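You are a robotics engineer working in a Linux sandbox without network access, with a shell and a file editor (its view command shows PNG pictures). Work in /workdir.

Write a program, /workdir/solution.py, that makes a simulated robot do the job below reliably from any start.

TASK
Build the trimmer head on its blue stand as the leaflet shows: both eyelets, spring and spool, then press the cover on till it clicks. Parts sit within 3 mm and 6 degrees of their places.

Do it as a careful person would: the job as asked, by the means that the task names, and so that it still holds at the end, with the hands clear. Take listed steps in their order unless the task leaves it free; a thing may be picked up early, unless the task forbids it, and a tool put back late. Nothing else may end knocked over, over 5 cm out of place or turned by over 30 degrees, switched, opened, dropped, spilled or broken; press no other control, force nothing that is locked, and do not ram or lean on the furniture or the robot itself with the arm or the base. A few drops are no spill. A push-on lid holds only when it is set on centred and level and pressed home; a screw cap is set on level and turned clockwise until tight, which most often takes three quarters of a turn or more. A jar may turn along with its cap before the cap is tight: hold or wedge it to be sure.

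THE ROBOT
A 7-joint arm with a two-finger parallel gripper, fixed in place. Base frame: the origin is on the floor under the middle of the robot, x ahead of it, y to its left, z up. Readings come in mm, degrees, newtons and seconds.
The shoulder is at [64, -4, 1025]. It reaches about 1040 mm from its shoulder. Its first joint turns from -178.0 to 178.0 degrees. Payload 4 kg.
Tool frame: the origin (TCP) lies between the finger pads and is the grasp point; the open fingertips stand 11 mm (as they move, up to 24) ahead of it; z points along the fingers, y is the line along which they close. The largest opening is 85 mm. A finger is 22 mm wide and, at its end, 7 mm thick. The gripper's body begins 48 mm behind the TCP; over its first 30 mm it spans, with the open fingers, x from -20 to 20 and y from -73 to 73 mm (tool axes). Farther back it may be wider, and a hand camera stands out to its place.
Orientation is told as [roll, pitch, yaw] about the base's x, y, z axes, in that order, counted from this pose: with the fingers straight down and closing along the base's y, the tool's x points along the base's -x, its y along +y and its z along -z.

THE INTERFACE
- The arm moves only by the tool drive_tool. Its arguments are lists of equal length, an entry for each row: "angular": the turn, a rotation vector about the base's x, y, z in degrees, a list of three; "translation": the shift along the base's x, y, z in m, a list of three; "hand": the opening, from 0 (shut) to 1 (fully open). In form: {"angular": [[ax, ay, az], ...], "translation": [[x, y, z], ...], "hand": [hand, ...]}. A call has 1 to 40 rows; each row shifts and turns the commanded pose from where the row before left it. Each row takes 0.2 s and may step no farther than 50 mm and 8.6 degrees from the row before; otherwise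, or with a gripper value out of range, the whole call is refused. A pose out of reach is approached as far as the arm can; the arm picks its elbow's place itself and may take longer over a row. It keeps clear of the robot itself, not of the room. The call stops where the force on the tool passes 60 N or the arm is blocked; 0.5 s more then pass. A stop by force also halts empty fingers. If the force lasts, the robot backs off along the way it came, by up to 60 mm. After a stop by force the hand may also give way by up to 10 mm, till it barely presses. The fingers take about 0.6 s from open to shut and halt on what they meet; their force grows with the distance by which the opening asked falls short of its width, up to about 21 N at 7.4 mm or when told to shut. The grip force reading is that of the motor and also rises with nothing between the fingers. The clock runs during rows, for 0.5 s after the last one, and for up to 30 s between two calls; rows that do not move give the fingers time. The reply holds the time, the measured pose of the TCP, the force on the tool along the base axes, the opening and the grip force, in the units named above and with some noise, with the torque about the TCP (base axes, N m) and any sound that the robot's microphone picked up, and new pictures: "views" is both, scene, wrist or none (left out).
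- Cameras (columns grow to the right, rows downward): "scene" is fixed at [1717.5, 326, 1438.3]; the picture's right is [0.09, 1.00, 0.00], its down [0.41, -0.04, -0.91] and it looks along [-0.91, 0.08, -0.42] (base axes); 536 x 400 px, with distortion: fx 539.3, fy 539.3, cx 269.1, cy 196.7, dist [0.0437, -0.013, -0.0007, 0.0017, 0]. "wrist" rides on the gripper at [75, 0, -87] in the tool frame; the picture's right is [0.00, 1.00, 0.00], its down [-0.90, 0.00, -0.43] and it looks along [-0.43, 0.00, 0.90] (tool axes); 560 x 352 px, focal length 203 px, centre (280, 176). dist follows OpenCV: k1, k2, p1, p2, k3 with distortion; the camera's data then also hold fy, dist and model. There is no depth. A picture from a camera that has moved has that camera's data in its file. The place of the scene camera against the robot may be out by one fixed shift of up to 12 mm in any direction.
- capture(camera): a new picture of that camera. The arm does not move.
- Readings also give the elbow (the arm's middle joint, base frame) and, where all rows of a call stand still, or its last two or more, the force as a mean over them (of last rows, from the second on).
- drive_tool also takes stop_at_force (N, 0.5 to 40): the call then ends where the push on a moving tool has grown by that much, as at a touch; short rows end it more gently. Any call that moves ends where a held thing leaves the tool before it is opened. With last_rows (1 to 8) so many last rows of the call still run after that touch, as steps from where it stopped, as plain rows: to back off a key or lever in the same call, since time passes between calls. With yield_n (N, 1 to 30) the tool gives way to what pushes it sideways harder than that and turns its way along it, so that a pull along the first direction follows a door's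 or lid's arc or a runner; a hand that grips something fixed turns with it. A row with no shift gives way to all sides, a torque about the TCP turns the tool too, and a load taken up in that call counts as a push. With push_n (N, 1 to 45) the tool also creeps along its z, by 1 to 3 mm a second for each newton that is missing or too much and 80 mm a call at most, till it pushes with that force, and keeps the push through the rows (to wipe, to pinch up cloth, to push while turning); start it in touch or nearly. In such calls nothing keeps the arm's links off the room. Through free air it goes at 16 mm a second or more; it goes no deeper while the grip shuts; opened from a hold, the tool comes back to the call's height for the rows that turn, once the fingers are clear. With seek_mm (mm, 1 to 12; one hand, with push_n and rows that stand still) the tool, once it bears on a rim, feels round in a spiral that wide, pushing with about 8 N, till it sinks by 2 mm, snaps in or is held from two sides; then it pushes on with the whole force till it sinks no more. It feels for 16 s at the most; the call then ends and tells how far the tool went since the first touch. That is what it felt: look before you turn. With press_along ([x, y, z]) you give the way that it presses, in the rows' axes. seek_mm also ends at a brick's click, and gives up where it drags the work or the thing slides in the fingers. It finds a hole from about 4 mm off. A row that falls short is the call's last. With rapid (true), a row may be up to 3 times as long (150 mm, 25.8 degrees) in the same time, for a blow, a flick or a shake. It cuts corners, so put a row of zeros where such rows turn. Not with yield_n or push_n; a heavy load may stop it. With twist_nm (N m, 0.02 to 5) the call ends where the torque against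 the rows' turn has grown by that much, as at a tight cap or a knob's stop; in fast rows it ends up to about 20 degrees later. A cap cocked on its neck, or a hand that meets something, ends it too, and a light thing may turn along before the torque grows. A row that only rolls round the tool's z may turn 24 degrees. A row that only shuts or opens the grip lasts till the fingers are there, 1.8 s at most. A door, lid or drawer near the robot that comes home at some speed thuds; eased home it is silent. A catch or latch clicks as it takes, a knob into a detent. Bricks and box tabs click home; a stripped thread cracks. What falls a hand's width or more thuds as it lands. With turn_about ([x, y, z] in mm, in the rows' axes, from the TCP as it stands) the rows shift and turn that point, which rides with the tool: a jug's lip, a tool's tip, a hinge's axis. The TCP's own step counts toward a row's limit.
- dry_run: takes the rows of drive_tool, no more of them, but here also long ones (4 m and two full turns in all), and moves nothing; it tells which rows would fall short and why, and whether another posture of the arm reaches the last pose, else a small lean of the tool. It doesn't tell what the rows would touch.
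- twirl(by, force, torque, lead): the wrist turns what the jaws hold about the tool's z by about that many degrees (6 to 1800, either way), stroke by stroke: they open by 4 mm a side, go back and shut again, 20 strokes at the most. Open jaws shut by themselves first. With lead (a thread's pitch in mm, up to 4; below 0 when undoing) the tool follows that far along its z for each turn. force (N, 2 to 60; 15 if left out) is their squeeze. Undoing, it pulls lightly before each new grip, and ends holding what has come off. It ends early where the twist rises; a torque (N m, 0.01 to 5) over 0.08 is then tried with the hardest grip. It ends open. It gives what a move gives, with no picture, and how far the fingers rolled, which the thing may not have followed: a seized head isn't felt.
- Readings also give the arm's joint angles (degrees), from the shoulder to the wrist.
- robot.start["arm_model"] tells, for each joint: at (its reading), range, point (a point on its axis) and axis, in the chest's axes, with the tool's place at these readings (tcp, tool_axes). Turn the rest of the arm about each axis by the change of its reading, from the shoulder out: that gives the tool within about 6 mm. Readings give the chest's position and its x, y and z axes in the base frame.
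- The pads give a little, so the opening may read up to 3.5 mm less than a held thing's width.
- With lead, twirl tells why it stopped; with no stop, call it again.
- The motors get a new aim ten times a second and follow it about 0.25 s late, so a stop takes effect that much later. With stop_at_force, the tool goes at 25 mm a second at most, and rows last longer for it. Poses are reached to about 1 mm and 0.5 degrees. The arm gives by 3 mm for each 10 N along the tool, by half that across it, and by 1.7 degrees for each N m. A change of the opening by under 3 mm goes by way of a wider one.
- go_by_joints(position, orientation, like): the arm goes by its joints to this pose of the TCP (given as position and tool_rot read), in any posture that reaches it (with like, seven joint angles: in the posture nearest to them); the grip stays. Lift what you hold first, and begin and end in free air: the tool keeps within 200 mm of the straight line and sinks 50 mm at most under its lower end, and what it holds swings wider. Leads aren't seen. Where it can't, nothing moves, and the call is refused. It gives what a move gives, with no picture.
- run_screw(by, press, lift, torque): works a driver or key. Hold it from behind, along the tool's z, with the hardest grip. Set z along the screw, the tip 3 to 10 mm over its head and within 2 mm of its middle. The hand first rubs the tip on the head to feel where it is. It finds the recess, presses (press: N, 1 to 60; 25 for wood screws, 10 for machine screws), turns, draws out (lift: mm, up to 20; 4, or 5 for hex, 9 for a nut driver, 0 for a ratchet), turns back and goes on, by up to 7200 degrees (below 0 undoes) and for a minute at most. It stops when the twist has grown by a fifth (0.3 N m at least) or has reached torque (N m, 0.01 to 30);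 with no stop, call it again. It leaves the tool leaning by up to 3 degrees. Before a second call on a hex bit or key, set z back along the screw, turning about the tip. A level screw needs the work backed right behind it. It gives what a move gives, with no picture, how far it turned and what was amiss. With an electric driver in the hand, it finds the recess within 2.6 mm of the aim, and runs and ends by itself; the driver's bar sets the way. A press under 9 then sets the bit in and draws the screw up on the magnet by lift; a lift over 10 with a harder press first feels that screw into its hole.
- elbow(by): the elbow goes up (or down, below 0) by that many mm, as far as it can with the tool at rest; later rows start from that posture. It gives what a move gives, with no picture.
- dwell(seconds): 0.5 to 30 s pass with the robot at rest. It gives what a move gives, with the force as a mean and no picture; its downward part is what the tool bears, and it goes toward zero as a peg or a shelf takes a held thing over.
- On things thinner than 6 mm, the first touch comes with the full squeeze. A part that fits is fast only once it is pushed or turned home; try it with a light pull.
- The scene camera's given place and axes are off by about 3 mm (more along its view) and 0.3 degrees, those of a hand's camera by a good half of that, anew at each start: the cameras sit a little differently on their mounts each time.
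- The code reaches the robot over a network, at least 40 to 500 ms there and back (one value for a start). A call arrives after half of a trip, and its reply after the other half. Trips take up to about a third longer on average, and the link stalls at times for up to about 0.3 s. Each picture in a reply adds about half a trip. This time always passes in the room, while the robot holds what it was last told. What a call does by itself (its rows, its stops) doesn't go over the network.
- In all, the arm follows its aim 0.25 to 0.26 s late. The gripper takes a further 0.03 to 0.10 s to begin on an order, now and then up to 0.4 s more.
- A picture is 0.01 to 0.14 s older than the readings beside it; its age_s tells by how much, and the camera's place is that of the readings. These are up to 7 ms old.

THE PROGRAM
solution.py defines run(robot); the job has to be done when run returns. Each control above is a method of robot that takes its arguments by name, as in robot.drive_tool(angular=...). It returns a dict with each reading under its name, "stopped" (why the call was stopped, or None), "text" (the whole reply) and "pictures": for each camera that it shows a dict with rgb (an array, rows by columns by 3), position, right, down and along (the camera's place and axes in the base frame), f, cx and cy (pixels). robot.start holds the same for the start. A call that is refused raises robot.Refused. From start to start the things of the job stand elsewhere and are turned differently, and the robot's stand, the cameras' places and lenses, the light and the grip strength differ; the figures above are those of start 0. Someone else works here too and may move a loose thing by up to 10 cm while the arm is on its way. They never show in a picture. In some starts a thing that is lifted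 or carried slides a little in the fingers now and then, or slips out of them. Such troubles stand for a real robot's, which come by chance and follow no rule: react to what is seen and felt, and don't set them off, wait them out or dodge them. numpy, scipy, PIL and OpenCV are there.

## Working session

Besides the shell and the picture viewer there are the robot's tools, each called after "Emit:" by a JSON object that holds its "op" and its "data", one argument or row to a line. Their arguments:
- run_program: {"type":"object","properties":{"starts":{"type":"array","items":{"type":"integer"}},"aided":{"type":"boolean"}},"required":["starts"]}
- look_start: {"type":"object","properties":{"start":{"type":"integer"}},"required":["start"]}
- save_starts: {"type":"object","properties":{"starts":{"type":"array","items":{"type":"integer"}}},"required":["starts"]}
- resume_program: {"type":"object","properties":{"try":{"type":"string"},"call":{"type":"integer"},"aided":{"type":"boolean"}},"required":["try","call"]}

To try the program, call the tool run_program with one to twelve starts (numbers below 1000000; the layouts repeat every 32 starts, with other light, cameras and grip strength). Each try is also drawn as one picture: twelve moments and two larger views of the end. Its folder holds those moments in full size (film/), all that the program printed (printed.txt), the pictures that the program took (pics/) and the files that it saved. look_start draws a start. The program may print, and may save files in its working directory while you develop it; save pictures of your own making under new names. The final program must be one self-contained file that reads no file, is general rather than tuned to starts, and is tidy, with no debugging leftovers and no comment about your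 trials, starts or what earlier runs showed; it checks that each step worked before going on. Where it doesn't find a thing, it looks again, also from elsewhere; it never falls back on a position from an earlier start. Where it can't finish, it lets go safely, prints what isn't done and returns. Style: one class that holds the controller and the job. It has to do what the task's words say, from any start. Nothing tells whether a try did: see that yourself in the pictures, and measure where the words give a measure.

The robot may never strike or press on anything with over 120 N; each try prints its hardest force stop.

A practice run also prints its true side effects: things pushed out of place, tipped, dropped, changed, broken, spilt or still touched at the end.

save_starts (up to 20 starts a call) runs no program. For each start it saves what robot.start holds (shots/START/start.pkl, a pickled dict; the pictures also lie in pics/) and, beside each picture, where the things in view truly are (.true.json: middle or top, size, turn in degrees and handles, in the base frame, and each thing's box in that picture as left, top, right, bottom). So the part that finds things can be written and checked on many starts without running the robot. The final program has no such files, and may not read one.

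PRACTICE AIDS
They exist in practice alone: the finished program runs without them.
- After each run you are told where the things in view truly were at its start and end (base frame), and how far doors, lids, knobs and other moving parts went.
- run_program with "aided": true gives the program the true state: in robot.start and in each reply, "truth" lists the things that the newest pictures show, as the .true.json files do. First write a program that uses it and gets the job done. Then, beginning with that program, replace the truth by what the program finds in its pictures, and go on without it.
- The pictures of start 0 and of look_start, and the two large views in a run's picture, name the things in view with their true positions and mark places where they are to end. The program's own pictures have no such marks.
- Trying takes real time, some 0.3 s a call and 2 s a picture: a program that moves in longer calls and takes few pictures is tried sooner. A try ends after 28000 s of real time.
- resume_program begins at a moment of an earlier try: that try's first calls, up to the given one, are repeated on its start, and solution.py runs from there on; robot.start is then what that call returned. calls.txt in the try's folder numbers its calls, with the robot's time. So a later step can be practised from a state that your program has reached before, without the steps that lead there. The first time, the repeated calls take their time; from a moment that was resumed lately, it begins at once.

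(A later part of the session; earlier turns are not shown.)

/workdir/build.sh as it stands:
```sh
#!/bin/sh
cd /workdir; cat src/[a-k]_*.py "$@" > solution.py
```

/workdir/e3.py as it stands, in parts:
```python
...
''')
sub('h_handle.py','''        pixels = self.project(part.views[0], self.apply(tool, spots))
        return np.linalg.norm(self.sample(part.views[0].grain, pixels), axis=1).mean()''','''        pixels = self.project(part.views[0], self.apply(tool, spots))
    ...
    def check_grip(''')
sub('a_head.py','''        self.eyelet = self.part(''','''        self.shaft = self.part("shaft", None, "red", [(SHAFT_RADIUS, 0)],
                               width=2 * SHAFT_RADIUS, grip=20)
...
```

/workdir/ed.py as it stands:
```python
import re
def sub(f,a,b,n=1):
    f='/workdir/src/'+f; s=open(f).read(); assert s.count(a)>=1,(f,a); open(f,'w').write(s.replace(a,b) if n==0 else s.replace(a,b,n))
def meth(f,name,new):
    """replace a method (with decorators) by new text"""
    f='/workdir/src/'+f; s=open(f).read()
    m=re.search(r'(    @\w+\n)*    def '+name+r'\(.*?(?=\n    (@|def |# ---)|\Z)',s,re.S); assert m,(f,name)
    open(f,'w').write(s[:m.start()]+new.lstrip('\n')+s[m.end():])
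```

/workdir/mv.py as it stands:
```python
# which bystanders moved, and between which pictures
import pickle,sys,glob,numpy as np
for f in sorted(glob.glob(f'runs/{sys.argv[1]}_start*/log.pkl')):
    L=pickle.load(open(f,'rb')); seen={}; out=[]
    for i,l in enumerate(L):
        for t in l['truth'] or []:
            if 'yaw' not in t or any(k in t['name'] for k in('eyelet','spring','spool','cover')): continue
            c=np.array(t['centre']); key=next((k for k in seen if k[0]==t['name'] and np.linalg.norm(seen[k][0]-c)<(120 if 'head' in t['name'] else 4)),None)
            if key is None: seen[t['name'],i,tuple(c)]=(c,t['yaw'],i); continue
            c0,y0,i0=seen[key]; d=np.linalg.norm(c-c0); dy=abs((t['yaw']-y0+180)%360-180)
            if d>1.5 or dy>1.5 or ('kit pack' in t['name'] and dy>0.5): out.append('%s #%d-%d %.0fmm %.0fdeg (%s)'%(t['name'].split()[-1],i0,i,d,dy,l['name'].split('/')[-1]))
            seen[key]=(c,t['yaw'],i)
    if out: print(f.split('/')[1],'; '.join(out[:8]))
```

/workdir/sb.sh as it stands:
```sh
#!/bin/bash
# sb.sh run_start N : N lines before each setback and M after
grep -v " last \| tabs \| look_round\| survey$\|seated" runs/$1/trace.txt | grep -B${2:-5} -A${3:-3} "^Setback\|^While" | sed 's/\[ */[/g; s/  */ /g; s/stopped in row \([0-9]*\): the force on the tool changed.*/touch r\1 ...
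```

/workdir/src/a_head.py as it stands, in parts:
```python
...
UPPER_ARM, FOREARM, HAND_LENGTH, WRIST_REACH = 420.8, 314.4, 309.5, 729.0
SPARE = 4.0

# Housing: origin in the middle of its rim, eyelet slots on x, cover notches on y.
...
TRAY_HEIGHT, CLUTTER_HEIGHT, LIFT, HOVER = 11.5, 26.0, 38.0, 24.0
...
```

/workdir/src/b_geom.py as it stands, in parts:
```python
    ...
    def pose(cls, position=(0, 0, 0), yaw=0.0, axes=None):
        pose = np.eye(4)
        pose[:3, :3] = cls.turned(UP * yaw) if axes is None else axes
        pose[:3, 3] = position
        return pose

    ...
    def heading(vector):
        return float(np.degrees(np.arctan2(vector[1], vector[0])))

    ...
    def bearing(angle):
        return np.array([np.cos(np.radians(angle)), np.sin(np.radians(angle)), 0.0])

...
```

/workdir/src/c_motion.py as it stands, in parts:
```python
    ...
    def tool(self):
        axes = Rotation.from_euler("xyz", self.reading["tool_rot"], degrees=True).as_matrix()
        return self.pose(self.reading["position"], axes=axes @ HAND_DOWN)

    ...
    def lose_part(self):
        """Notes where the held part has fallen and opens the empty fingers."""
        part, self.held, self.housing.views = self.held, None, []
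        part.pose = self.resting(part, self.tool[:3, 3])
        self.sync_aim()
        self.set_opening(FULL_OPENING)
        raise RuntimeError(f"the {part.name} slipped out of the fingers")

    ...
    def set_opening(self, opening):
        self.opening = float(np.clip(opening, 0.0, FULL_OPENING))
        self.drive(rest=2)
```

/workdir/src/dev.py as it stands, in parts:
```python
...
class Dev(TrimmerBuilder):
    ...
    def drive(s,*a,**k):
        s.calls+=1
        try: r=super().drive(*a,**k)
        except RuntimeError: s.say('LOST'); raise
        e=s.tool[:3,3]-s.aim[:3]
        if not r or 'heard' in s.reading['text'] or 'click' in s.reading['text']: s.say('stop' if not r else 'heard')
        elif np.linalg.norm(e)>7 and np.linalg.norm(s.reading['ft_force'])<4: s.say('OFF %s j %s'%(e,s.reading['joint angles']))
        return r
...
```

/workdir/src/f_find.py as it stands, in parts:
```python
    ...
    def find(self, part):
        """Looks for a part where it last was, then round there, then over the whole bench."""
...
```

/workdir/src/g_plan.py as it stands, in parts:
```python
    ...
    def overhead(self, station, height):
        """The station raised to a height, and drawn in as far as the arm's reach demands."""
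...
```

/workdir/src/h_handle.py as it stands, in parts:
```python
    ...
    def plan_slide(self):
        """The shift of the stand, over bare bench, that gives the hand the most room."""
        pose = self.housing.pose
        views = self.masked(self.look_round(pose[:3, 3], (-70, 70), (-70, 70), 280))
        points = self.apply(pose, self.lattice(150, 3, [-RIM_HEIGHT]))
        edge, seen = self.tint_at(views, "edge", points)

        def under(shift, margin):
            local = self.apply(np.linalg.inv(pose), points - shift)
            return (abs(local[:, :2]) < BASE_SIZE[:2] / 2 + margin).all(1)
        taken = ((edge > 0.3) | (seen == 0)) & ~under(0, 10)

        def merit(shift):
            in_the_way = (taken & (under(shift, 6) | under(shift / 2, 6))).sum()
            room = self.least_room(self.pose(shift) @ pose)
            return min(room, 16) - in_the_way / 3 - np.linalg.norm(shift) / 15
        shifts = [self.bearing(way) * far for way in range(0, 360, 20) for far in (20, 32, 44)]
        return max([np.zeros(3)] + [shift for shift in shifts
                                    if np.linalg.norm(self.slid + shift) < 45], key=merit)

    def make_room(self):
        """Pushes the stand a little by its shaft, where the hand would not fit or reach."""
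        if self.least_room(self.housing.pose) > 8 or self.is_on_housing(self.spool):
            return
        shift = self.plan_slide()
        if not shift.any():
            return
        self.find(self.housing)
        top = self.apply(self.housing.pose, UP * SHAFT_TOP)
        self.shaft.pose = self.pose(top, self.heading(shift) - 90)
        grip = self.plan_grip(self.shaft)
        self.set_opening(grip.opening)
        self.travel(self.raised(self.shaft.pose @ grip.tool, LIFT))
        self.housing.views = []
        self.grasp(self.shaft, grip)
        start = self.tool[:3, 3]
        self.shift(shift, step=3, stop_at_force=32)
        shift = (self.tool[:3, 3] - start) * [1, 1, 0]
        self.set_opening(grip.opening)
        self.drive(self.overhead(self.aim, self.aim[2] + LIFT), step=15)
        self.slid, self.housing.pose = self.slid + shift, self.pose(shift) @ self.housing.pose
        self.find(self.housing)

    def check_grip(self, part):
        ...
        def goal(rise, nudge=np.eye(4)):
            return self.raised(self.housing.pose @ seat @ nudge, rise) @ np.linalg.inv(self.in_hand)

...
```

Emit:
{"op": "run_program", "data": {
  "starts": [11,12,13,0,3,14],
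  "aided": true
}}

```text
start 11: the program ran to its end; ended at 564 s after 343 calls; force stops 0; side effects: none; picture: runs/018_start11/film.png
truly, at the start (base frame, mm): trimmer head stand middle [530.0, 426.0, 846.0], turned -127.0 degrees; line eyelet middle [561.0, 248.0, 809.0], turned 24.0 degrees; line eyelet middle [652.0, 340.0, 809.0], turned -62.0 degrees; feed spring middle [616.0, 317.0, 811.0], turned 45.0 degrees; line spool middle [731.0, 218.0, 835.0], turned -134.0 degrees; head cover middle [807.0, 118.0, 823.0], turned -26.0 degrees; trimmer head leaflet middle [292.0, 644.0, 933.0], turned -47.0 degrees
truly, at the end (base frame, mm): trimmer head stand middle [562.0, 418.0, 846.0], turned -125.0 degrees; line eyelet middle [591.0, 461.0, 873.0], turned 55.0 degrees; line spool middle [561.0, 418.0, 881.0], turned -110.0 degrees; head cover middle [562.0, 418.0, 885.0], turned 55.0 degrees; filing kit lid middle [798.0, 441.0, 826.0], turned to -0.0 degrees (shut 0.0, open 120.0); file handle middle [784.0, 486.0, 814.0], turned -48.0 degrees; filing kit pack middle [799.0, 442.0, 808.0], turned -47.0 degrees; depth gauge middle [838.0, 393.0, 805.0], turned -45.0 degrees; round file middle [835.0, 465.0, 812.0], turned 133.0 degrees; blue head parts tray middle [746.0, 202.0, 810.0], turned -45.0 degrees; round file middle [841.0, 471.0, 812.0], turned 133.0 degrees; left guide roller middle [851.0, 421.0, 809.0], turned to -36000.0 degrees (shut -36000.0, open 36000.0); flat file middle [851.0, 472.0, 817.0], turned -47.0 degrees; roller guide middle [860.0, 411.0, 808.0], turned -47.0 degrees; right guide roller middle [870.0, 401.0, 809.0], turned to -36000.0 degrees (shut -36000.0, open 36000.0); flange nut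 middle [909.0, 273.0, 804.0], turned -45.0 degrees
truly, parts that move: filing kit lid turns from 0 (shut) to 120 (open) degrees: -0 at the start, -0 to -0 on the way, -0 at the end; left guide roller turns from -36000 (shut) to 36000 (open) degrees: -36000 at the start, -36000 to -36000 on the way, -36000 at the end; right guide roller turns from -36000 (shut) to 36000 (open) degrees: -36000 at the start, -36000 to -36000 on the way, -36000 at the end
 done 5 calls 343 pics 69 real 573

start 12: the program ran to its end; ended at 684 s after 412 calls; force stops 0; side effects: none; picture: runs/018_start12/film.png
truly, at the start (base frame, mm): trimmer head stand middle [456.0, 377.0, 846.0], turned -44.0 degrees; line eyelet middle [601.0, 317.0, 813.0], turned -31.0 degrees; line eyelet middle [828.0, 220.0, 809.0], turned 121.0 degrees; feed spring middle [666.0, 90.0, 815.0], turned -29.0 degrees; line spool middle [640.0, 259.0, 835.0], turned 127.0 degrees; head cover middle [731.0, 151.0, 824.0], turned -46.0 degrees; blue head parts tray middle [660.0, 193.0, 810.0], turned -46.0 degrees
truly, at the end (base frame, mm): trimmer head stand middle [510.0, 417.0, 846.0], turned -47.0 degrees; line eyelet middle [473.0, 455.0, 873.0], turned 133.0 degrees; line spool middle [510.0, 417.0, 881.0], turned 141.0 degrees; head cover middle [510.0, 417.0, 885.0], turned -47.0 degrees; filing kit lid middle [728.0, 441.0, 826.0], turned to -0.0 degrees (shut 0.0, open 120.0); file handle middle [714.0, 486.0, 814.0], turned -48.0 degrees; filing kit pack middle [728.0, 442.0, 808.0], turned -47.0 degrees; depth gauge middle [767.0, 393.0, 805.0], turned -45.0 degrees; round file middle [765.0, 465.0, 812.0], turned 133.0 degrees; left guide roller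 middle [780.0, 421.0, 809.0], turned to -36000.0 degrees (shut -36000.0, open 36000.0); round file middle [770.0, 471.0, 812.0], turned 133.0 degrees; flat file middle [780.0, 472.0, 817.0], turned -47.0 degrees; blue head parts tray middle [660.0, 193.0, 810.0], turned -46.0 degrees; roller guide middle [789.0, 411.0, 808.0], turned -47.0 degrees; right guide roller middle [799.0, 401.0, 809.0], turned to -36000.0 degrees (shut -36000.0, open 36000.0); flange nut middle [838.0, 273.0, 804.0], turned -45.0 degrees
truly, parts that move: filing kit lid turns from 0 (shut) to 120 (open) degrees: -0 at the start, -0 to -0 on the way, -0 at the end; right guide roller turns from -36000 (shut) to 36000 (open) degrees: -36000 at the start, -36000 to -36000 on the way, -36000 at the end; left guide roller turns from -36000 (shut) to 36000 (open) degrees: -36000 at the start, -36000 to -36000 on the way, -36000 at the end
 done 5 calls 412 pics 80 real 664

start 13: the program ran to its end; ended at 805 s after 405 calls; force stops 0; side effects: none; picture: runs/018_start13/film.png
truly, at the start (base frame, mm): trimmer head stand middle [489.0, 281.0, 846.0], turned -43.0 degrees; line eyelet middle [701.0, 177.0, 809.0], turned 2.0 degrees; line eyelet middle [574.0, 77.0, 813.0], turned -142.0 degrees; feed spring middle [416.0, 225.0, 811.0], turned 53.0 degrees; line spool middle [631.0, 114.0, 835.0], turned -48.0 degrees; head cover middle [802.0, -35.0, 822.0], turned 68.0 degrees; trimmer head leaflet middle [219.0, 538.0, 933.0], turned -50.0 degrees
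truly, at the end (base frame, mm): trimmer head stand middle [474.0, 335.0, 846.0], turned -43.0 degrees; line eyelet middle [437.0, 371.0, 873.0], turned -43.0 degrees; line eyelet middle [512.0, 299.0, 873.0], turned 137.0 degrees; line spool middle [474.0, 335.0, 881.0], turned -33.0 degrees; head cover middle [474.0, 335.0, 885.0], turned 137.0 degrees; file handle middle [714.0, 345.0, 814.0], turned -48.0 degrees; filing kit lid middle [728.0, 300.0, 826.0], turned to -0.0 degrees (shut 0.0, open 120.0); filing kit pack middle [728.0, 300.0, 808.0], turned -47.0 degrees; round file middle [765.0, 324.0, 812.0], turned 133.0 degrees; round file middle [770.0, 329.0, 812.0], turned 133.0 degrees; flat file middle [780.0, 330.0, 817.0], turned -47.0 degrees; depth gauge middle [767.0, 252.0, 805.0], turned -45.0 degrees; left guide roller middle [780.0, 280.0, 809.0], turned to -36000.0 degrees (shut -36000.0, open 36000.0); roller guide middle [790.0, 269.0, 808.0], turned -47.0 degrees; right guide roller middle [799.0, 259.0, 809.0], turned to -36000.0 degrees (shut -36000.0, open 36000.0); blue head parts tray middle [668.0, 37.0, 810.0], turned -48.0 degrees
truly, parts that move: filing kit lid turns from 0 (shut) to 120 (open) degrees: -0 at the start, -0 to -0 on the way, -0 at the end; left guide roller turns from -36000 (shut) to 36000 (open) degrees: -36000 at the start, -36000 to -36000 on the way, -36000 at the end; right guide roller turns from -36000 (shut) to 36000 (open) degrees: -36000 at the start, -36000 to -36000 on the way, -36000 at the end
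Setback: the spool slipped out of the fingers. done 5 calls 405 pics 82 real 742

start 0: the program ran to its end; ended at 747 s after 409 calls; force stops 0; side effects: none; picture: runs/018_start0/film.png
truly, at the start (base frame, mm): trimmer head stand middle [473.0, 510.0, 846.0], turned 156.0 degrees; line eyelet middle [637.0, 244.0, 813.0], turned -2.0 degrees; line eyelet middle [673.0, 123.0, 809.0], turned 154.0 degrees; feed spring middle [863.0, 156.0, 811.0], turned -70.0 degrees; line spool middle [626.0, 367.0, 835.0], turned 135.0 degrees; head cover middle [724.0, 300.0, 821.0], turned 131.0 degrees
truly, at the end (base frame, mm): trimmer head stand middle [467.0, 534.0, 846.0], turned 154.0 degrees; line eyelet middle [514.0, 511.0, 873.0], turned -26.0 degrees; line eyelet middle [420.0, 556.0, 873.0], turned 154.0 degrees; line spool middle [467.0, 534.0, 881.0], turned 154.0 degrees; head cover middle [467.0, 534.0, 885.0], turned 155.0 degrees; filing kit lid middle [728.0, 512.0, 826.0], turned to -0.0 degrees (shut 0.0, open 120.0); file handle middle [714.0, 557.0, 814.0], turned -48.0 degrees; filing kit pack middle [728.0, 512.0, 808.0], turned -47.0 degrees; round file middle [765.0, 536.0, 812.0], turned 133.0 degrees; round file middle [770.0, 541.0, 812.0], turned 133.0 degrees; flat file middle [780.0, 542.0, 817.0], turned -47.0 degrees; depth gauge middle [767.0, 464.0, 805.0], turned -45.0 degrees; left guide roller middle [780.0, 492.0, 809.0], turned to -36000.0 degrees (shut -36000.0, open 36000.0); blue head parts tray middle [675.0, 273.0, 810.0], turned -45.0 degrees; roller guide middle [789.0, 482.0, 808.0], turned -47.0 degrees; right guide roller middle [799.0, 471.0, 809.0], turned to -36000.0 degrees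 (shut -36000.0, open 36000.0)
truly, parts that move: filing kit lid turns from 0 (shut) to 120 (open) degrees: -0 at the start, -0 to -0 on the way, -0 at the end; left guide roller turns from -36000 (shut) to 36000 (open) degrees: -36000 at the start, -36000 to -36000 on the way, -36000 at the end; right guide roller turns from -36000 (shut) to 36000 (open) degrees: -36000 at the start, -36000 to -36000 on the way, -36000 at the end
Setback: the spool slipped out of the fingers. done 5 calls 409 pics 84 real 712

start 3: the program ran to its end; ended at 593 s after 365 calls; force stops 0; side effects: none; picture: runs/018_start3/film.png
truly, at the start (base frame, mm): trimmer head stand middle [525.0, 367.0, 846.0], turned 140.0 degrees; line eyelet middle [896.0, 126.0, 809.0], turned -55.0 degrees; line eyelet middle [689.0, 329.0, 809.0], turned -79.0 degrees; feed spring middle [560.0, 191.0, 815.0], turned -136.0 degrees; line spool middle [701.0, 215.0, 835.0], turned 44.0 degrees; head cover middle [750.0, 29.0, 821.0], turned -112.0 degrees
truly, at the end (base frame, mm): trimmer head stand middle [507.0, 381.0, 846.0], turned 140.0 degrees; line eyelet middle [467.0, 415.0, 873.0], turned -40.0 degrees; line spool middle [507.0, 382.0, 881.0], turned 64.0 degrees; head cover middle [507.0, 381.0, 885.0], turned -40.0 degrees; filing kit lid middle [763.0, 406.0, 826.0], turned to -0.0 degrees (shut 0.0, open 120.0); file handle middle [749.0, 451.0, 814.0], turned -48.0 degrees; filing kit pack middle [764.0, 406.0, 808.0], turned -47.0 degrees; round file middle [800.0, 430.0, 812.0], turned 133.0 degrees; round file middle [806.0, 435.0, 812.0], turned 133.0 degrees; flat file middle [815.0, 436.0, 817.0], turned -47.0 degrees; depth gauge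 middle [802.0, 358.0, 805.0], turned -45.0 degrees; left guide roller middle [815.0, 386.0, 809.0], turned to -36000.0 degrees (shut -36000.0, open 36000.0); roller guide middle [825.0, 376.0, 808.0], turned -47.0 degrees; right guide roller middle [834.0, 365.0, 809.0], turned to -36000.0 degrees (shut -36000.0, open 36000.0); blue head parts tray middle [702.0, 153.0, 810.0], turned -44.0 degrees; flange nut middle [873.0, 237.0, 804.0], turned -45.0 degrees
truly, parts that move: filing kit lid turns from 0 (shut) to 120 (open) degrees: -0 at the start, -0 to -0 on the way, -0 at the end; left guide roller turns from -36000 (shut) to 36000 (open) degrees: -36000 at the start, -36000 to -36000 on the way, -36000 at the end; right guide roller turns from -36000 (shut) to 36000 (open) degrees: -36000 at the start, -36000 to -36000 on the way, -36000 at the end
 done 5 calls 365 pics 71 real 604

start 14: the program ran to its end; ended at 717 s after 353 calls; force stops 0; side effects: none; picture: runs/018_start14/film.png
truly, at the start (base frame, mm): trimmer head stand middle [510.0, 237.0, 846.0], turned -38.0 degrees; line eyelet middle [662.0, 218.0, 809.0], turned 101.0 degrees; line eyelet middle [599.0, -23.0, 809.0], turned 74.0 degrees; feed spring middle [623.0, 187.0, 811.0], turned -95.0 degrees; line spool middle [710.0, 84.0, 835.0], turned 83.0 degrees; head cover middle [860.0, 42.0, 820.0], turned -44.0 degrees; blue head parts tray middle [721.0, 25.0, 810.0], turned -45.0 degrees; filing kit lid middle [763.0, 264.0, 826.0], turned to -0.0 degrees (shut 0.0, open 120.0); file handle middle [749.0, 309.0, 814.0], turned -48.0 degrees; filing kit pack middle [764.0, 265.0, 808.0], turned -47.0 degrees; depth gauge middle [803.0, 216.0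, 805.0], turned -45.0 degrees; round file middle [800.0, 289.0, 812.0], turned 133.0 degrees; left guide roller middle [815.0, 244.0, 809.0], turned to -36000.0 degrees (shut -36000.0, open 36000.0); round file middle [806.0, 294.0, 812.0], turned 133.0 degrees; roller guide middle [825.0, 234.0, 808.0], turned -47.0 degrees; flat file middle [816.0, 295.0, 817.0], turned -47.0 degrees
truly, at the end (base frame, mm): trimmer head stand middle [517.0, 319.0, 846.0], turned -35.0 degrees; line eyelet middle [560.0, 289.0, 873.0], turned 145.0 degrees; line spool middle [517.0, 319.0, 881.0], turned 122.0 degrees; head cover middle [517.0, 319.0, 885.0], turned -35.0 degrees; tuning screwdriver middle [425.0, 609.0, 803.0], turned -50.0 degrees; trimmer head leaflet middle [238.0, 507.0, 933.0], turned -39.0 degrees; file handle middle [749.0, 309.0, 814.0], turned -48.0 degrees; filing kit lid middle [763.0, 264.0, 826.0], turned to -0.0 degrees (shut 0.0, open 120.0); filing kit pack middle [764.0, 265.0, 808.0], turned -47.0 degrees; round file middle [800.0, 289.0, 812.0], turned 133.0 degrees; round file middle [806.0, 294.0, 812.0], turned 133.0 degrees; flat file middle [816.0, 295.0, 817.0], turned -47.0 degrees; combination wrench middle [469.0, 683.0, 807.0], turned -39.0 degrees; left guide roller middle [815.0, 244.0, 809.0], turned to -36000.0 degrees (shut -36000.0, open 36000.0); depth gauge middle [803.0, 216.0, 805.0], turned -45.0 degrees; roller guide middle [825.0, 234.0, 808.0], turned -47.0 degrees
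truly, parts that move: filing kit lid turns from 0 (shut) to 120 (open) degrees: -0 at the start, -0 to -0 on the way, -0 at the end; left guide roller turns from -36000 (shut) to 36000 (open) degrees: -36000 at the start, -36000 to -36000 on the way, -36000 at the end; right guide roller turns from -36000 (shut) to 36000 (open) degrees: -36000 at the start, -36000 to -36000 on the way, -36000 at the end
 done 5 calls 353 pics 71 real 649
```

```bash
cd /workdir && grep -E "awkward|slide" runs/018_start*/trace.txt | cut -c1-150; python mv.py 018; ./sb.sh 018_start0 6 14 | cut -c1-200; ./sb.sh 018_start13 4 10 | cut -c1-200
```

```text
runs/018_start0/trace.txt: #12 c43 awkward (-20.9, array([15.6, 88.6,  0. ]))
runs/018_start0/trace.txt: #20 c80 slide [ -7.6 -43.3   0. ] room -20 -> 14
runs/018_start0/trace.txt: #41 c175 slide [-18.8   6.8   0. ] room -20 -> -2
runs/018_start11/trace.txt: #18 c61 awkward (-20.9, array([84.6, 30.8,  0. ]))
runs/018_start12/trace.txt: #12 c40 awkward (np.float64(-4.231518298939697), array([35. , 60.6,  0. ]))
runs/018_start12/trace.txt: #20 c83 slide [ 24.5 -20.6   0. ] room -2 -> 18
runs/018_start12/trace.txt: #49 c228 slide [18.8 -6.8  0. ] room 5 -> 24
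runs/018_start13/trace.txt: #12 c40 awkward (np.float64(-3.4579968664136347), array([-35. ,  60.6,   0. ]))
runs/018_start13/trace.txt: #20 c76 slide [18.8  6.8  0. ] room -1 -> 16
runs/018_start14/trace.txt: #18 c62 awkward (np.float64(-4.157280153106155), array([38.3, 32.1,  0. ]))
runs/018_start14/trace.txt: #26 c102 slide [ 24.5 -20.6   0. ] room -3 -> 15
runs/018_start3/trace.txt: #12 c42 awkward (np.float64(-4.096862889909697), array([-38.3,  32.1,   0. ]))
runs/018_start3/trace.txt: #20 c87 slide [ 24.5 -20.6   0. ] room -4 -> 23
018_start0 stand #14-15 57mm 2deg (inspect); stand #22-23 34mm 1deg (inspect); stand #43-44 9mm 1deg (inspect)
018_start11 stand #4-5 57mm 1deg (inspect); stand #20-21 80mm 1deg (inspect)
018_start12 stand #14-15 63mm 2deg (inspect); stand #22-23 18mm 1deg (inspect); stand #51-52 7mm 0deg (inspect)
018_start13 stand #14-15 56mm 0deg (inspect); stand #22-23 14mm 0deg (inspect)
018_start14 stand #4-5 84mm 1deg (inspect); stand #20-21 43mm 2deg (inspect); stand #28-29 25mm 0deg (inspect)
018_start3 stand #14-15 41mm 0deg (inspect); stand #22-23 18mm 0deg (inspect)
#54 c265 release [468.6 534.9 868.3] y34.7 t0.3 ERR [-0.4 -1.1 1.3] yaw 68.7 tilt0 F [0.1, -0.4, 1.3] rel [1.1 1. -13.9]
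#56 c275 inspect housing sup 0.84 [467.1 534.4 882.2] y-25.3 t0.0 ERR [0.1 0.4 0.2] yaw 0.7 tilt0
Done: spring.
#58 c283 inspect spool sup 0.78 [626.1 367.3 864.3] y0.0 t0.2 ERR [0. 0.3 -1.2] yaw 45.0 tilt0
#58 c283 take spool slant 0 turn -150 d23 True [626.1 367.3 864.3] y0.0 t0.2 ERR [0. 0.3 -1.2] yaw 45.0 tilt0
#59 c301 LOST [626.7 366.6 902.4] F [-0.2, 0.1, -0.6] w 85.0 
Setback: the spool slipped out of the fingers.
#65 c314 survey cover sup 0.73 [723.1 300. 835.7] y0.0 t0.0 ERR [-0.9 0. -3.3] yaw 49.0 tilt7
#65 c314 survey spool sup 0.57 [626.7 366.6 863.2] y0.0 t0.0 ERR [-0.3 4.6 -2.3] yaw 46.0 tilt0
#65 c314 survey housing sup 0.66 [467.1 534.4 882.2] y-25.3 t0.0 ERR [0.1 0.4 0.2] yaw 0.7 tilt0
#67 c322 inspect housing sup 0.83 [467.1 534.4 882.2] y-25.5 t0.0 ERR [0.1 0.4 0.2] yaw 0.5 tilt0
#69 c328 inspect spool sup 0.72 [626.2 362.9 864.2] y0.0 t0.2 ERR [-0.9 0.9 -1.3] yaw 46.0 tilt0
#69 c328 take spool slant 0 turn -150 d23 True [626.2 362.9 864.2] y0.0 t0.2 ERR [-0.9 0.9 -1.3] yaw 46.0 tilt0
#70 c337 held w 42.3 [0.1 0. -0.5] [626.2 363. 864.3] y0.0 t0.2 ERR [1.1 0. -40.2] yaw 46.0 tilt0
#70 c337 insert
#71 c340 check_grip spool sup 0.58 [469. 535. 979.3] y19.5 t0.1 ERR [0.1 1.1 -1.2] yaw 45.5 tilt0
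#71 c340 hover w 42.3 [0.8 -0.4 -0.6] [469. 535. 979.3] y19.5 t0.1 ERR [0.1 1.1 -1.2] yaw 45.5 tilt0
#71 c340 check_housing housing sup 0.80 [467.1 534.4 882.2] y-25.5 t0.0 ERR [0.1 0.4 0.2] yaw 0.5 tilt0
#71 c346 stop [466.7 533.3 909.9] F [0.1, -0.1, 0.3] w 42.3 touch r23
#71 c346 release [466.9 534.1 910.5] y19.5 t0.0 ERR [-0.1 0.1 -1. ] yaw 45.5 tilt0 F [0.1, -0.1, 0.3] rel [-0. -0.4 28.3]
#73 c355 inspect housing sup 0.83 [467.2 534.4 882.2] y-25.4 t0.0 ERR [0.2 0.4 0.2] yaw 0.6 tilt0
Done: spring.
#56 c286 inspect spool sup 0.76 [632.2 114.5 864.2] y0.0 t0.1 ERR [1.2 0.6 -1.3] yaw 48.0 tilt0
#56 c286 take spool slant 0 turn -165 d23 True [632.2 114.5 864.2] y0.0 t0.1 ERR [1.2 0.6 -1.3] yaw 48.0 tilt0
#57 c301 LOST [632.6 113.6 902.1] F [-0.3, 0.0, -0.4] w 85.4 
Setback: the spool slipped out of the fingers.
#63 c314 survey cover sup 0.79 [804.2 -35.9 837.9] y0.0 t0.0 ERR [2.2 -0.9 -2.1] yaw -68.0 tilt4
#63 c314 survey spool sup 0.68 [632.6 113.6 863.1] y0.0 t0.0 ERR [1.6 -1.4 -2.4] yaw 50.0 tilt0
#63 c314 survey housing sup 0.50 [475.1 335.2 882.1] y-43.0 t0.0 ERR [1.1 0.2 0.1] yaw -0.0 tilt0
#63 c314 placed housing [475.2 335.1 882.1] y-42.0 t0.0 ERR [1.2 0.1 0.1] yaw 1.0 tilt0
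#65 c321 inspect housing sup 0.86 [475.2 335.2 882.1] y-43.2 t0.0 ERR [1.2 0.2 0.1] yaw -0.2 tilt0
#67 c327 inspect spool sup 0.75 [632.5 114.9 864.1] y-0.0 t0.0 ERR [1.4 -0.1 -1.4] yaw 50.0 tilt0
#67 c327 take spool slant 0 turn -165 d23 True [632.5 114.9 864.1] y-0.0 t0.0 ERR [1.4 -0.1 -1.4] yaw 50.0 tilt0
#68 c342 held w 43.5 [0.3 0. -0.1] [632.5 114.9 864.1] y-0.0 t0.1 ERR [0.5 0.9 -40.4] yaw 50.0 tilt0
#68 c342 insert
#69 c345 check_grip spool sup 0.65 [475.2 336. 975. ] y17.0 t0.1 ERR [1.2 0. -1.5] yaw 50.0 tilt0
```

```bash
cd /workdir && cat > e1.py <<'E'
from ed import *
sub('h_handle.py','''for far in (20, 32, 44)]''','''for far in (20, 31, 42)]''')
sub('h_handle.py','''if np.linalg.norm(self.slid + shift) < 45]''','''if np.linalg.norm(self.slid + shift) < 43]''')
sub('h_handle.py','''        start = self.tool[:3, 3]
        self.shift(shift, step=3, stop_at_force=32)
        shift = (self.tool[:3, 3] - start) * [1, 1, 0]
        self.set_opening(grip.opening)
        self.drive(self.overhead(self.aim, self.aim[2] + LIFT), step=15)
        self.slid, self.housing.pose = self.slid + shift, self.pose(shift) @ self.housing.pose
        self.find(self.housing)
''','''        give = self.bearing(self.heading(shift)) * PUSH_GIVE
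        if self.shift(shift + give, step=3, stop_at_force=32):
            self.shift(-give, step=3)
        self.set_opening(grip.opening)
        self.drive(self.overhead(self.aim, self.aim[2] + LIFT), step=15)
        self.housing.pose = self.pose(shift) @ self.housing.pose
        self.find(self.housing)
        self.slid += (self.housing.pose[:3, 3] - top) * [1, 1, 0]
''')
sub('a_head.py','''SPARE = 4.0
''','''SPARE, PUSH_GIVE = 4.0, 11.0
''')
E
python e1.py; for f in runs/*/trace.txt; do grep -B1 -H "LOST" $f | grep -v "^--" | cut -c1-150 ; done | sed 's/runs.//; s/.trace.txt//' | awk '{print}' | cut -c1-120 | tail -60; ls -d runs/*/ | wc -l
```

```text
014_start14-    #50 c248 inspect housing sup 0.88 [510.9 236.6 882.3] y-38.0 t0.0 ERR [ 0.9 -0.4  0.3] yaw 0.0 tilt0
014_start14:    #50 c250 LOST [ 434.4  152.8 1031. ] F [0.2, 0.3, -0.3] w 0.1 heard: thud, thud | stopped in row 14: the
014_start3-   #55 c215 last cover 0.93 [749.7  28.7 838.5]
014_start3:   #55 c226 LOST [750.1  28.3 885.5] F [0.7, 0.7, 0.8] w 0.0 stopped in row 3: the held thing left the tool; 
014_start33-  #57 c398 set_down
014_start33:  #57 c400 LOST [503.5 276.4 990. ] F [0.1, -2.7, -0.2] w 0.0 heard: thud | stopped in row 9: the held thing
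014_start37-   #49 c243 stop [556.2 305.6 919.4] F [0.1, -4.2, -1.5] w 57.4 heard: snap | stopped in row 5: the force on
014_start37:   #49 c246 LOST [556.2 310.1 937.4] F [-1.4, -2.1, 9.2] w 0.0 stopped in row 3: the held thing left the too
016_start3-  #57 c273 last spool 0.79 [700.1 217.2 865.5]
016_start3:  #57 c279 LOST [699.4 217.9 903.3] F [0.2, 0.9, -0.5] w 85.2 
016_start37-  #38 c166 last spool 0.76 [721.4 114.2 864.1]
016_start37:  #38 c178 LOST [721.8 115.  902.2] F [0.0, -0.4, 0.4] w 85.3 
016_start64-   #49 c276 OFF [ 2.5  1.3 14.2] j [27.8, 61.2, 2.2, 27.8, 4.7, 82.8, -0.5] [722.2 302.7 928.7] F [0.7, -0.1
016_start64:   #49 c276 LOST [722.2 302.7 928.7] F [0.7, -0.1, -0.1] w 85.1 
016_start68-  #45 c231 insert
016_start68:  #45 c233 LOST [691.3 166.6 978.1] F [-0.4, -0.3, 0.4] w 85.5 
016_start68-   #66 c327 insert
016_start68:   #66 c329 LOST [813.5 -16.4 966.7] F [-0.3, 0.6, -0.5] w 85.2 
016_start68-  #114 c516 set_down
016_start68:  #114 c519 LOST [704.2 111.5 977.2] F [-0.3, -1.0, -0.4] w 85.3 
017_start13-   #65 c319 insert
017_start13:   #65 c321 LOST [793.9 -31.1 964.9] F [-0.3, 0.5, 0.1] w 85.2 
018_start0-  #59 c287 last spool 0.76 [626.1 367.3 864.3]
018_start0:  #59 c301 LOST [626.7 366.6 902.4] F [-0.2, 0.1, -0.6] w 85.0 
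018_start13-  #57 c290 last spool 0.72 [632.2 114.5 865.2]
018_start13:  #57 c301 LOST [632.6 113.6 902.1] F [-0.3, 0.0, -0.4] w 85.4 
76
```

```bash
cd /workdir && cat > src/exp5.py <<'E'

# practice only: open the fingers once near the housing, to exercise the recovery
_tr=Dev.travel
def tr(s,goal):
    p=s.held
    if s.stack[-1]=='insert' and not p.small and p.name not in s.T:
        s.T[p.name]=1
        rng=np.random.default_rng(int(abs(s.robot.start['position'][0]*10+s.housing.pose[0,3]*10))+len(p.name)*ord(p.name[0]))
        off=float(rng.choice([0,8,20,40,70])); way=s.bearing(s.heading(s.tool[:3,3]-goal[:3,3]))
        _tr(s,s.pose(way*off)@goal); s.p('DROP',p.name,off)
        s.opening=85.; s.drive(rest=4); s.lose_part()
    _tr(s,goal)
Dev.travel=tr
MAXFAIL=7
E
./build.sh src/dev.py src/exp5.py; cat src/d_vision.py src/e_models.py
```

```text
    # -------------------------------------------------------------- pictures

    def snap(self, with_load=False):
        """A wrist picture of the resting arm; what it holds is masked out unless asked for."""
        self.drive(rest=2, views="wrist")
        view = self.view_of(self.reading["pictures"]["wrist"], self.tool, self.width)
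        if self.held and not with_load:
            return self.without(view, self.hull(self.held, self.tool @ self.in_hand))
        return view

    def view_of(self, picture, tool, width):
        axes = np.stack([picture["right"], picture["down"], picture["along"]], 1)
        image = cv2.GaussianBlur(picture["rgb"].astype(np.float32), (0, 0), 0.6)
        view = SimpleNamespace(
            image=image, tints=self.tints_of(image), grain=self.grain_of(image),
            camera=self.pose(picture["position"], axes=Rotation.from_matrix(axes).as_matrix()),
            focal=picture["f"], centre=np.array([picture["cx"], picture["cy"]]) - 0.5,
            clear=np.zeros(image.shape[:2], np.uint8))
        view.clear[2:300, 2:-2] = 1
        view.tints["edge"] = np.linalg.norm(view.grain, axis=2)
        for corners in self.finger_hulls(width):
            view = self.without(view, self.apply(tool, corners))
        return view

    def without(self, view, corners):
        """The view, with the convex body that has these corners masked out."""
        hull = cv2.convexHull(np.round(self.project(view, corners)).astype(np.int32))
        clear = cv2.fillConvexPoly(view.clear.copy(), hull, 0)
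        return SimpleNamespace(**{**vars(view), "clear": cv2.polylines(clear, [hull], True, 0, 2)})

    @staticmethod
    def tints_of(image):
        """How red, yellow, blue, pale and shiny each pixel is, from 0 to 1."""
        red, green, blue = np.moveaxis(image, 2, 0)
        level, pale = image.max(2) + 15, image.min(2) / 255
        tints = {"red": (red - np.maximum(green, blue)) / level * 4 - 0.6,
                 "yellow": (np.minimum(red, green) - blue) / level * 4 - 0.4,
                 "blue": (blue - red) / level * 4 - 0.2,
                 "pale": pale,
                 "shiny": cv2.morphologyEx(pale, cv2.MORPH_GRADIENT, np.ones((3, 3))) * 4 - 0.15}
        return {name: np.clip(tint, 0, 1) for name, tint in tints.items()}

    @staticmethod
    def grain_of(image):
        """Direction of the edges at each pixel, as a doubled-angle vector of length 0 to 1."""
        across, down = (cv2.Scharr(image, -1, *order) / 32 for order in ((1, 0), (0, 1)))
        parts = [across ** 2 - down ** 2, 2 * across * down, across ** 2 + down ** 2]
        tensor = cv2.GaussianBlur(np.stack([part.sum(2) for part in parts], 2), (0, 0), 0.6)
        return tensor[..., :2] / (tensor[..., 2:] + 60)

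    def camera_of(self, view, fix=None):
        fix = self.camera_fix if fix is None else fix
        return view.camera @ self.pose(fix[:3], axes=self.turned(fix[3:]))

    def project(self, view, points, fix=None):
        camera = self.camera_of(view, fix)
        local = (np.asarray(points, float) - camera[:3, 3]) @ camera[:3, :3]
        return view.centre + view.focal * local[..., :2] / np.maximum(local[..., 2:], 1.0)

    @staticmethod
    def sample(image, pixels, mode=cv2.INTER_LINEAR):
        flat = pixels.reshape(-1, 2).astype(np.float32)
        sheet = np.pad(flat, ((0, 256 - len(flat) % 256), (0, 0))).reshape(-1, 256, 2)
        values = cv2.remap(image, sheet, None, mode).reshape(-1, *image.shape[2:])
        return values[:len(flat)].reshape(pixels.shape[:-1] + image.shape[2:])

    def in_clear(self, view, pixels):
        return self.sample(view.clear, pixels, cv2.INTER_NEAREST) > 0

    def tint_at(self, views, tint, points):
        """Mean tint of points over the views that show them, and how many do."""
        total, count = 0.0, 0
        for view in views:
            pixels = self.project(view, points)
            seen = self.in_clear(view, pixels)
            total, count = total + seen * self.sample(view.tints[tint], pixels), count + seen
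        return total / np.maximum(count, 1), count

    # -------------------------------------------------------- laying models

    def outline(self, model, pose, view):
        """A model's visible edge points, their pixels and the edges' normals there."""
        points, tangents = model(self.apply(np.linalg.inv(pose), self.camera_of(view)[:3, 3]))
        pixels = self.project(view, self.apply(pose, points))
        along = self.project(view, self.apply(pose, points + 0.1 * tangents)) - pixels
        normals = along[:, ::-1] * [-1, 1] / (np.linalg.norm(along, axis=1)[:, None] + 1e-9)
        return points, pixels, normals

    @staticmethod
    def doubled(normals):
        return np.stack([normals ** 2 @ [1, -1], 2 * normals.prod(1)], 1)

    def search(self, model, poses, shifts, views):
        """Tries each pose at each shift. Gives the best and how well its edges' directions fit."""
        best = None, -1.0
        for pose in poses:
            total, count, most = np.zeros(len(shifts)), 0, 20
            for view in views:
                points, pixels, normals = self.outline(model, pose, view)
                most = max(most, len(points) // 2)
                if self.in_clear(view, pixels).any():
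                    pixels = self.project(view, self.apply(pose, points) + shifts[:, None])
                    seen = self.in_clear(view, pixels)
                    total += ((self.sample(view.grain, pixels) * self.doubled(normals)).sum(2)
                              * seen).sum(1)
                    count = count + seen.sum(1)
            scores = total / np.maximum(count, most)
            if scores.max() > best[1]:
                best = self.pose(shifts[scores.argmax()]) @ pose, scores.max()
        return best

    def find_edges(self, view, pixels, normals, reach):
        """Offset along each normal of the clearest edge nearby, and its contrast."""
        offsets = np.arange(-reach - 1, reach + 1.01, 0.25)
        across = pixels[:, None] + normals[:, None] * offsets[:, None]
        along = normals[:, None, ::-1] * [0.8, -0.8]
        profile = sum(self.sample(view.image, across + k * along, cv2.INTER_CUBIC)
                      for k in (-1, 0, 1)) / 3
        slope = np.linalg.norm(profile[:, 4:] - profile[:, :-4], axis=2)
        before, middle, after = slope[:, :-2], slope[:, 1:-1], slope[:, 2:]
        offsets = offsets[3:-3]
        merit = middle * ((middle >= before) & (middle > after)) \
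            * np.exp(-0.5 * (offsets / reach) ** 2)
        best = np.arange(len(pixels)), merit.argmax(1)
        bend = before[best] - 2 * middle[best] + after[best] - 1e-6
        fine = 0.125 * np.clip((before[best] - after[best]) / bend, -1, 1)
        return offsets[best[1]] + fine, middle[best] * (merit[best] > 0)

    def match(self, model, pose, view, reach):
        """Pairs the visible edge points of a model with edges in a picture."""
        points, pixels, normals = self.outline(model, pose, view)
        offsets, contrast = self.find_edges(view, pixels, normals, reach)
        seen = self.in_clear(view, pixels)
        return SimpleNamespace(view=view, points=points[seen], normals=normals[seen],
                               pixels=(pixels + normals * offsets[:, None])[seen],
                               found=contrast[seen] > 3.0)

    def fit(self, model, pose, views, freedom, reaches=(4, 3, 2, 1.5), apparent=None):
        """Moves a model's edges onto those in the pictures.

        `freedom` is how far the pose may be off along and about its own axes (0: fixed).
        Given the `apparent` pose in each view, it refines the camera's mount too.
        """
        spread = np.r_[freedom, np.array([2, 2, 2, 0.2, 0.2, 0.2]) * bool(apparent)]
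        free = np.flatnonzero(spread)
        state = np.concatenate([np.zeros(6), self.camera_fix])

        def moved(state):
            return pose @ self.pose(state[:3], axes=self.turned(state[3:6]))

        def misses(state, matches):
            placed = moved(state)
            return np.concatenate([
                ((self.project(m.view, self.apply(placed, m.points), state[6:]) - m.pixels)
                 * m.normals).sum(1)[m.found] for m in matches])

        for reach in reaches:
            poses, apparent = apparent or [moved(state)] * len(views), None
            matches = [self.match(model, *pair, reach) for pair in zip(poses, views)]
            for _ in range(4):
                miss = misses(state, matches)
                slopes = np.stack([(misses(state + 1e-3 * np.eye(12)[k], matches) - miss) / 1e-3
                                   for k in free], 1)
                weighted = slopes.T / (1 + (miss / (0.25 * reach)) ** 2)
                prior = 1.0 / spread[free] ** 2
                state[free] -= np.linalg.solve(weighted @ slopes + np.diag(prior),
                                               weighted @ miss + prior * state[free])
            self.camera_fix = state[6:].copy()
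        return moved(state)

    def support(self, model, pose, views):
        """How well the edges in the pictures run along a model's, from -1 to 1."""
        scores = []
        for view in views:
            _, pixels, normals = self.outline(model, pose, view)
            along = (self.sample(view.grain, pixels) * self.doubled(normals)).sum(1)
            scores.extend(along[self.in_clear(view, pixels)])
        return sum(scores) / max(len(scores), 30)

    def recognise(self, part, poses, shifts, views):
        """Fits the part from the likeliest of these poses and shifts. None if it is not there."""
        rough = sorted((self.search(part.edges, [pose], shifts, views) for pose in poses),
                       key=lambda guess: -guess[1])
        fits = [self.fit(part.edges, pose, views, part.freedom) for pose, _ in rough[:3]]
        scores = [self.support(part.edges, pose, views) for pose in fits]
        return fits[np.argmax(scores)] if max(scores) > (0.63 if part.small else 0.48) else None
    # -------------------------------------------------- edges of the parts

    @staticmethod
    def line(start, end, count):
        start, end = np.array(start, float), np.array(end, float)
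        shares = np.arange(1, count + 1)[:, None] / (count + 1)
        return np.stack([start + shares * (end - start),
                         np.tile((end - start) / np.linalg.norm(end - start), (count, 1))])

    @staticmethod
    def arc(radius, height, count, first=0.0, last=360.0):
        angle = np.radians(first + (last - first) * (np.arange(count) + 0.5) / count)
        cos, sin, zero = np.cos(angle), np.sin(angle), np.zeros(count)
        return np.stack([np.stack([radius * cos, radius * sin, zero + height], 1),
                         np.stack([-sin, cos, zero], 1)])

    @staticmethod
    def mirrored(quarter):
        quarter = np.concatenate(quarter, 1)
        return np.concatenate([quarter * [x, y, 1] for x in (1, -1) for y in (1, -1)], 1)

    @staticmethod
    def unhidden(edges, eye, solid, depth):
        """The edge points from which the way to the eye does not pass through the solid."""
        way = eye - edges[0]
        way /= np.linalg.norm(way, axis=1)[:, None]
        path = edges[0][:, None] + way[:, None] * np.linspace(1.0, depth, 40)[:, None]
        x, y, z = abs(path[..., 0]), abs(path[..., 1]), path[..., 2]
        return edges[:, ~solid(x, y, z, np.hypot(x, y)).any(1)]

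    def housing_edges(self, eye):
        notch = self.bearing(NOTCH_ANGLE)
        long, wide, base = BASE_SIZE / [2, 2, 1] - UP * RIM_HEIGHT
        quarter = [self.line(RIM_INNER * notch, RIM_OUTER * notch, 3),
                   self.line((RIM_INNER, SLOT_HALF, 0), (RIM_OUTER, SLOT_HALF, 0), 3),
                   self.line((long, 0, base), (long, wide, base), 6),
                   self.line((0, wide, base), (long, wide, base), 7)]
        for radius in (RIM_INNER, RIM_OUTER):
            quarter += [self.arc(radius, 0, 16, 17, NOTCH_ANGLE - 2),
                        self.line((radius, SLOT_HALF, 0), (radius, POST_END, 0), 2),
                        self.arc(radius, -SLOT_DEPTH, 3, NOTCH_ANGLE + 3, 90)]

        def solid(x, y, z, radius):
            wall = (abs(radius - SLOT_RADIUS) < 1.7) & (y > SLOT_HALF) & (x > 12.5) & (z < -0.3)
            bowl = (radius < RIM_OUTER + 2) & (abs(z + 30) < 11)
            return wall | bowl | ((radius < SHAFT_RADIUS + 2) & (z < SHAFT_TOP + 2))
        return self.unhidden(self.mirrored(quarter), eye, solid, 100.0)

    def eyelet_edges(self, eye):
        (thick, long, _), (groove, web) = EYELET_SIZE / 2, WEB_SIZE / 2
        quarter = []
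        for z in (0, -EYELET_SIZE[2]):
            quarter += [self.line((thick, -0.5, z), (thick, long, z), 3 if z else 6),
                        self.line((groove, web, z), (groove, long, z), 1 if z else 2),
                        self.line((groove, long, z), (thick, long, z), 1 if z else 2),
                        self.line((-0.5, web, z), (groove, web, z), 1 if z else 2)]
        quarter.append(self.line((thick, long, 0), (thick, long, -EYELET_SIZE[2]), 3))

        def solid(x, y, z, _radius):
            body = (x < thick) & (y < long) & (z < 0) & (z > -EYELET_SIZE[2])
            return body & ((x > groove) | (y < web))
        return self.unhidden(self.mirrored(quarter), eye, solid, 20.0)

    def spring_edges(self, eye):
        edges = np.concatenate([self.arc(SPRING_RADIUS, -WIRE, 48),
                                self.arc(SPRING_RADIUS, 1 - SPRING_HEIGHT, 18)], 1)
        return self.unhidden(edges, eye, lambda x, y, z, radius:
                             (radius < SPRING_RADIUS + 0.5) & (z < -WIRE - 0.1), 25.0)

    def spool_edges(self, eye):
        edges = np.concatenate([self.arc(KNOB_RADIUS, 0, 36),
                                self.arc(FLANGE_RADIUS, -FLANGE_DROP, 72)], 1)
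        return self.unhidden(edges, eye, lambda x, y, z, radius:
                             (radius < KNOB_RADIUS + 3) & (z < -0.1), 50.0)

    def cover_edges(self, eye):
        edges = np.concatenate([self.arc(HOLE_RADIUS, 0, 48), self.arc(COLLAR_RADIUS, 0, 24),
                                self.arc(DISC_RADIUS, -DISC_DROP, 90)], 1)
        return self.unhidden(edges, eye, lambda x, y, z, radius:
                             (radius < COLLAR_RADIUS + 3) & (z < -0.1), 40.0)

    def board_edges(self, _eye):
        foot, top = np.array([BOARD_HALF, 0, 0]), np.array([BOARD_HALF, BOARD_LEAN, BOARD_HEIGHT])
        corners = [foot, top, top * [-1, 1, 1], -foot]
        return np.concatenate([self.line(corners[k - 1], corners[k], 25) for k in range(4)], 1)
```

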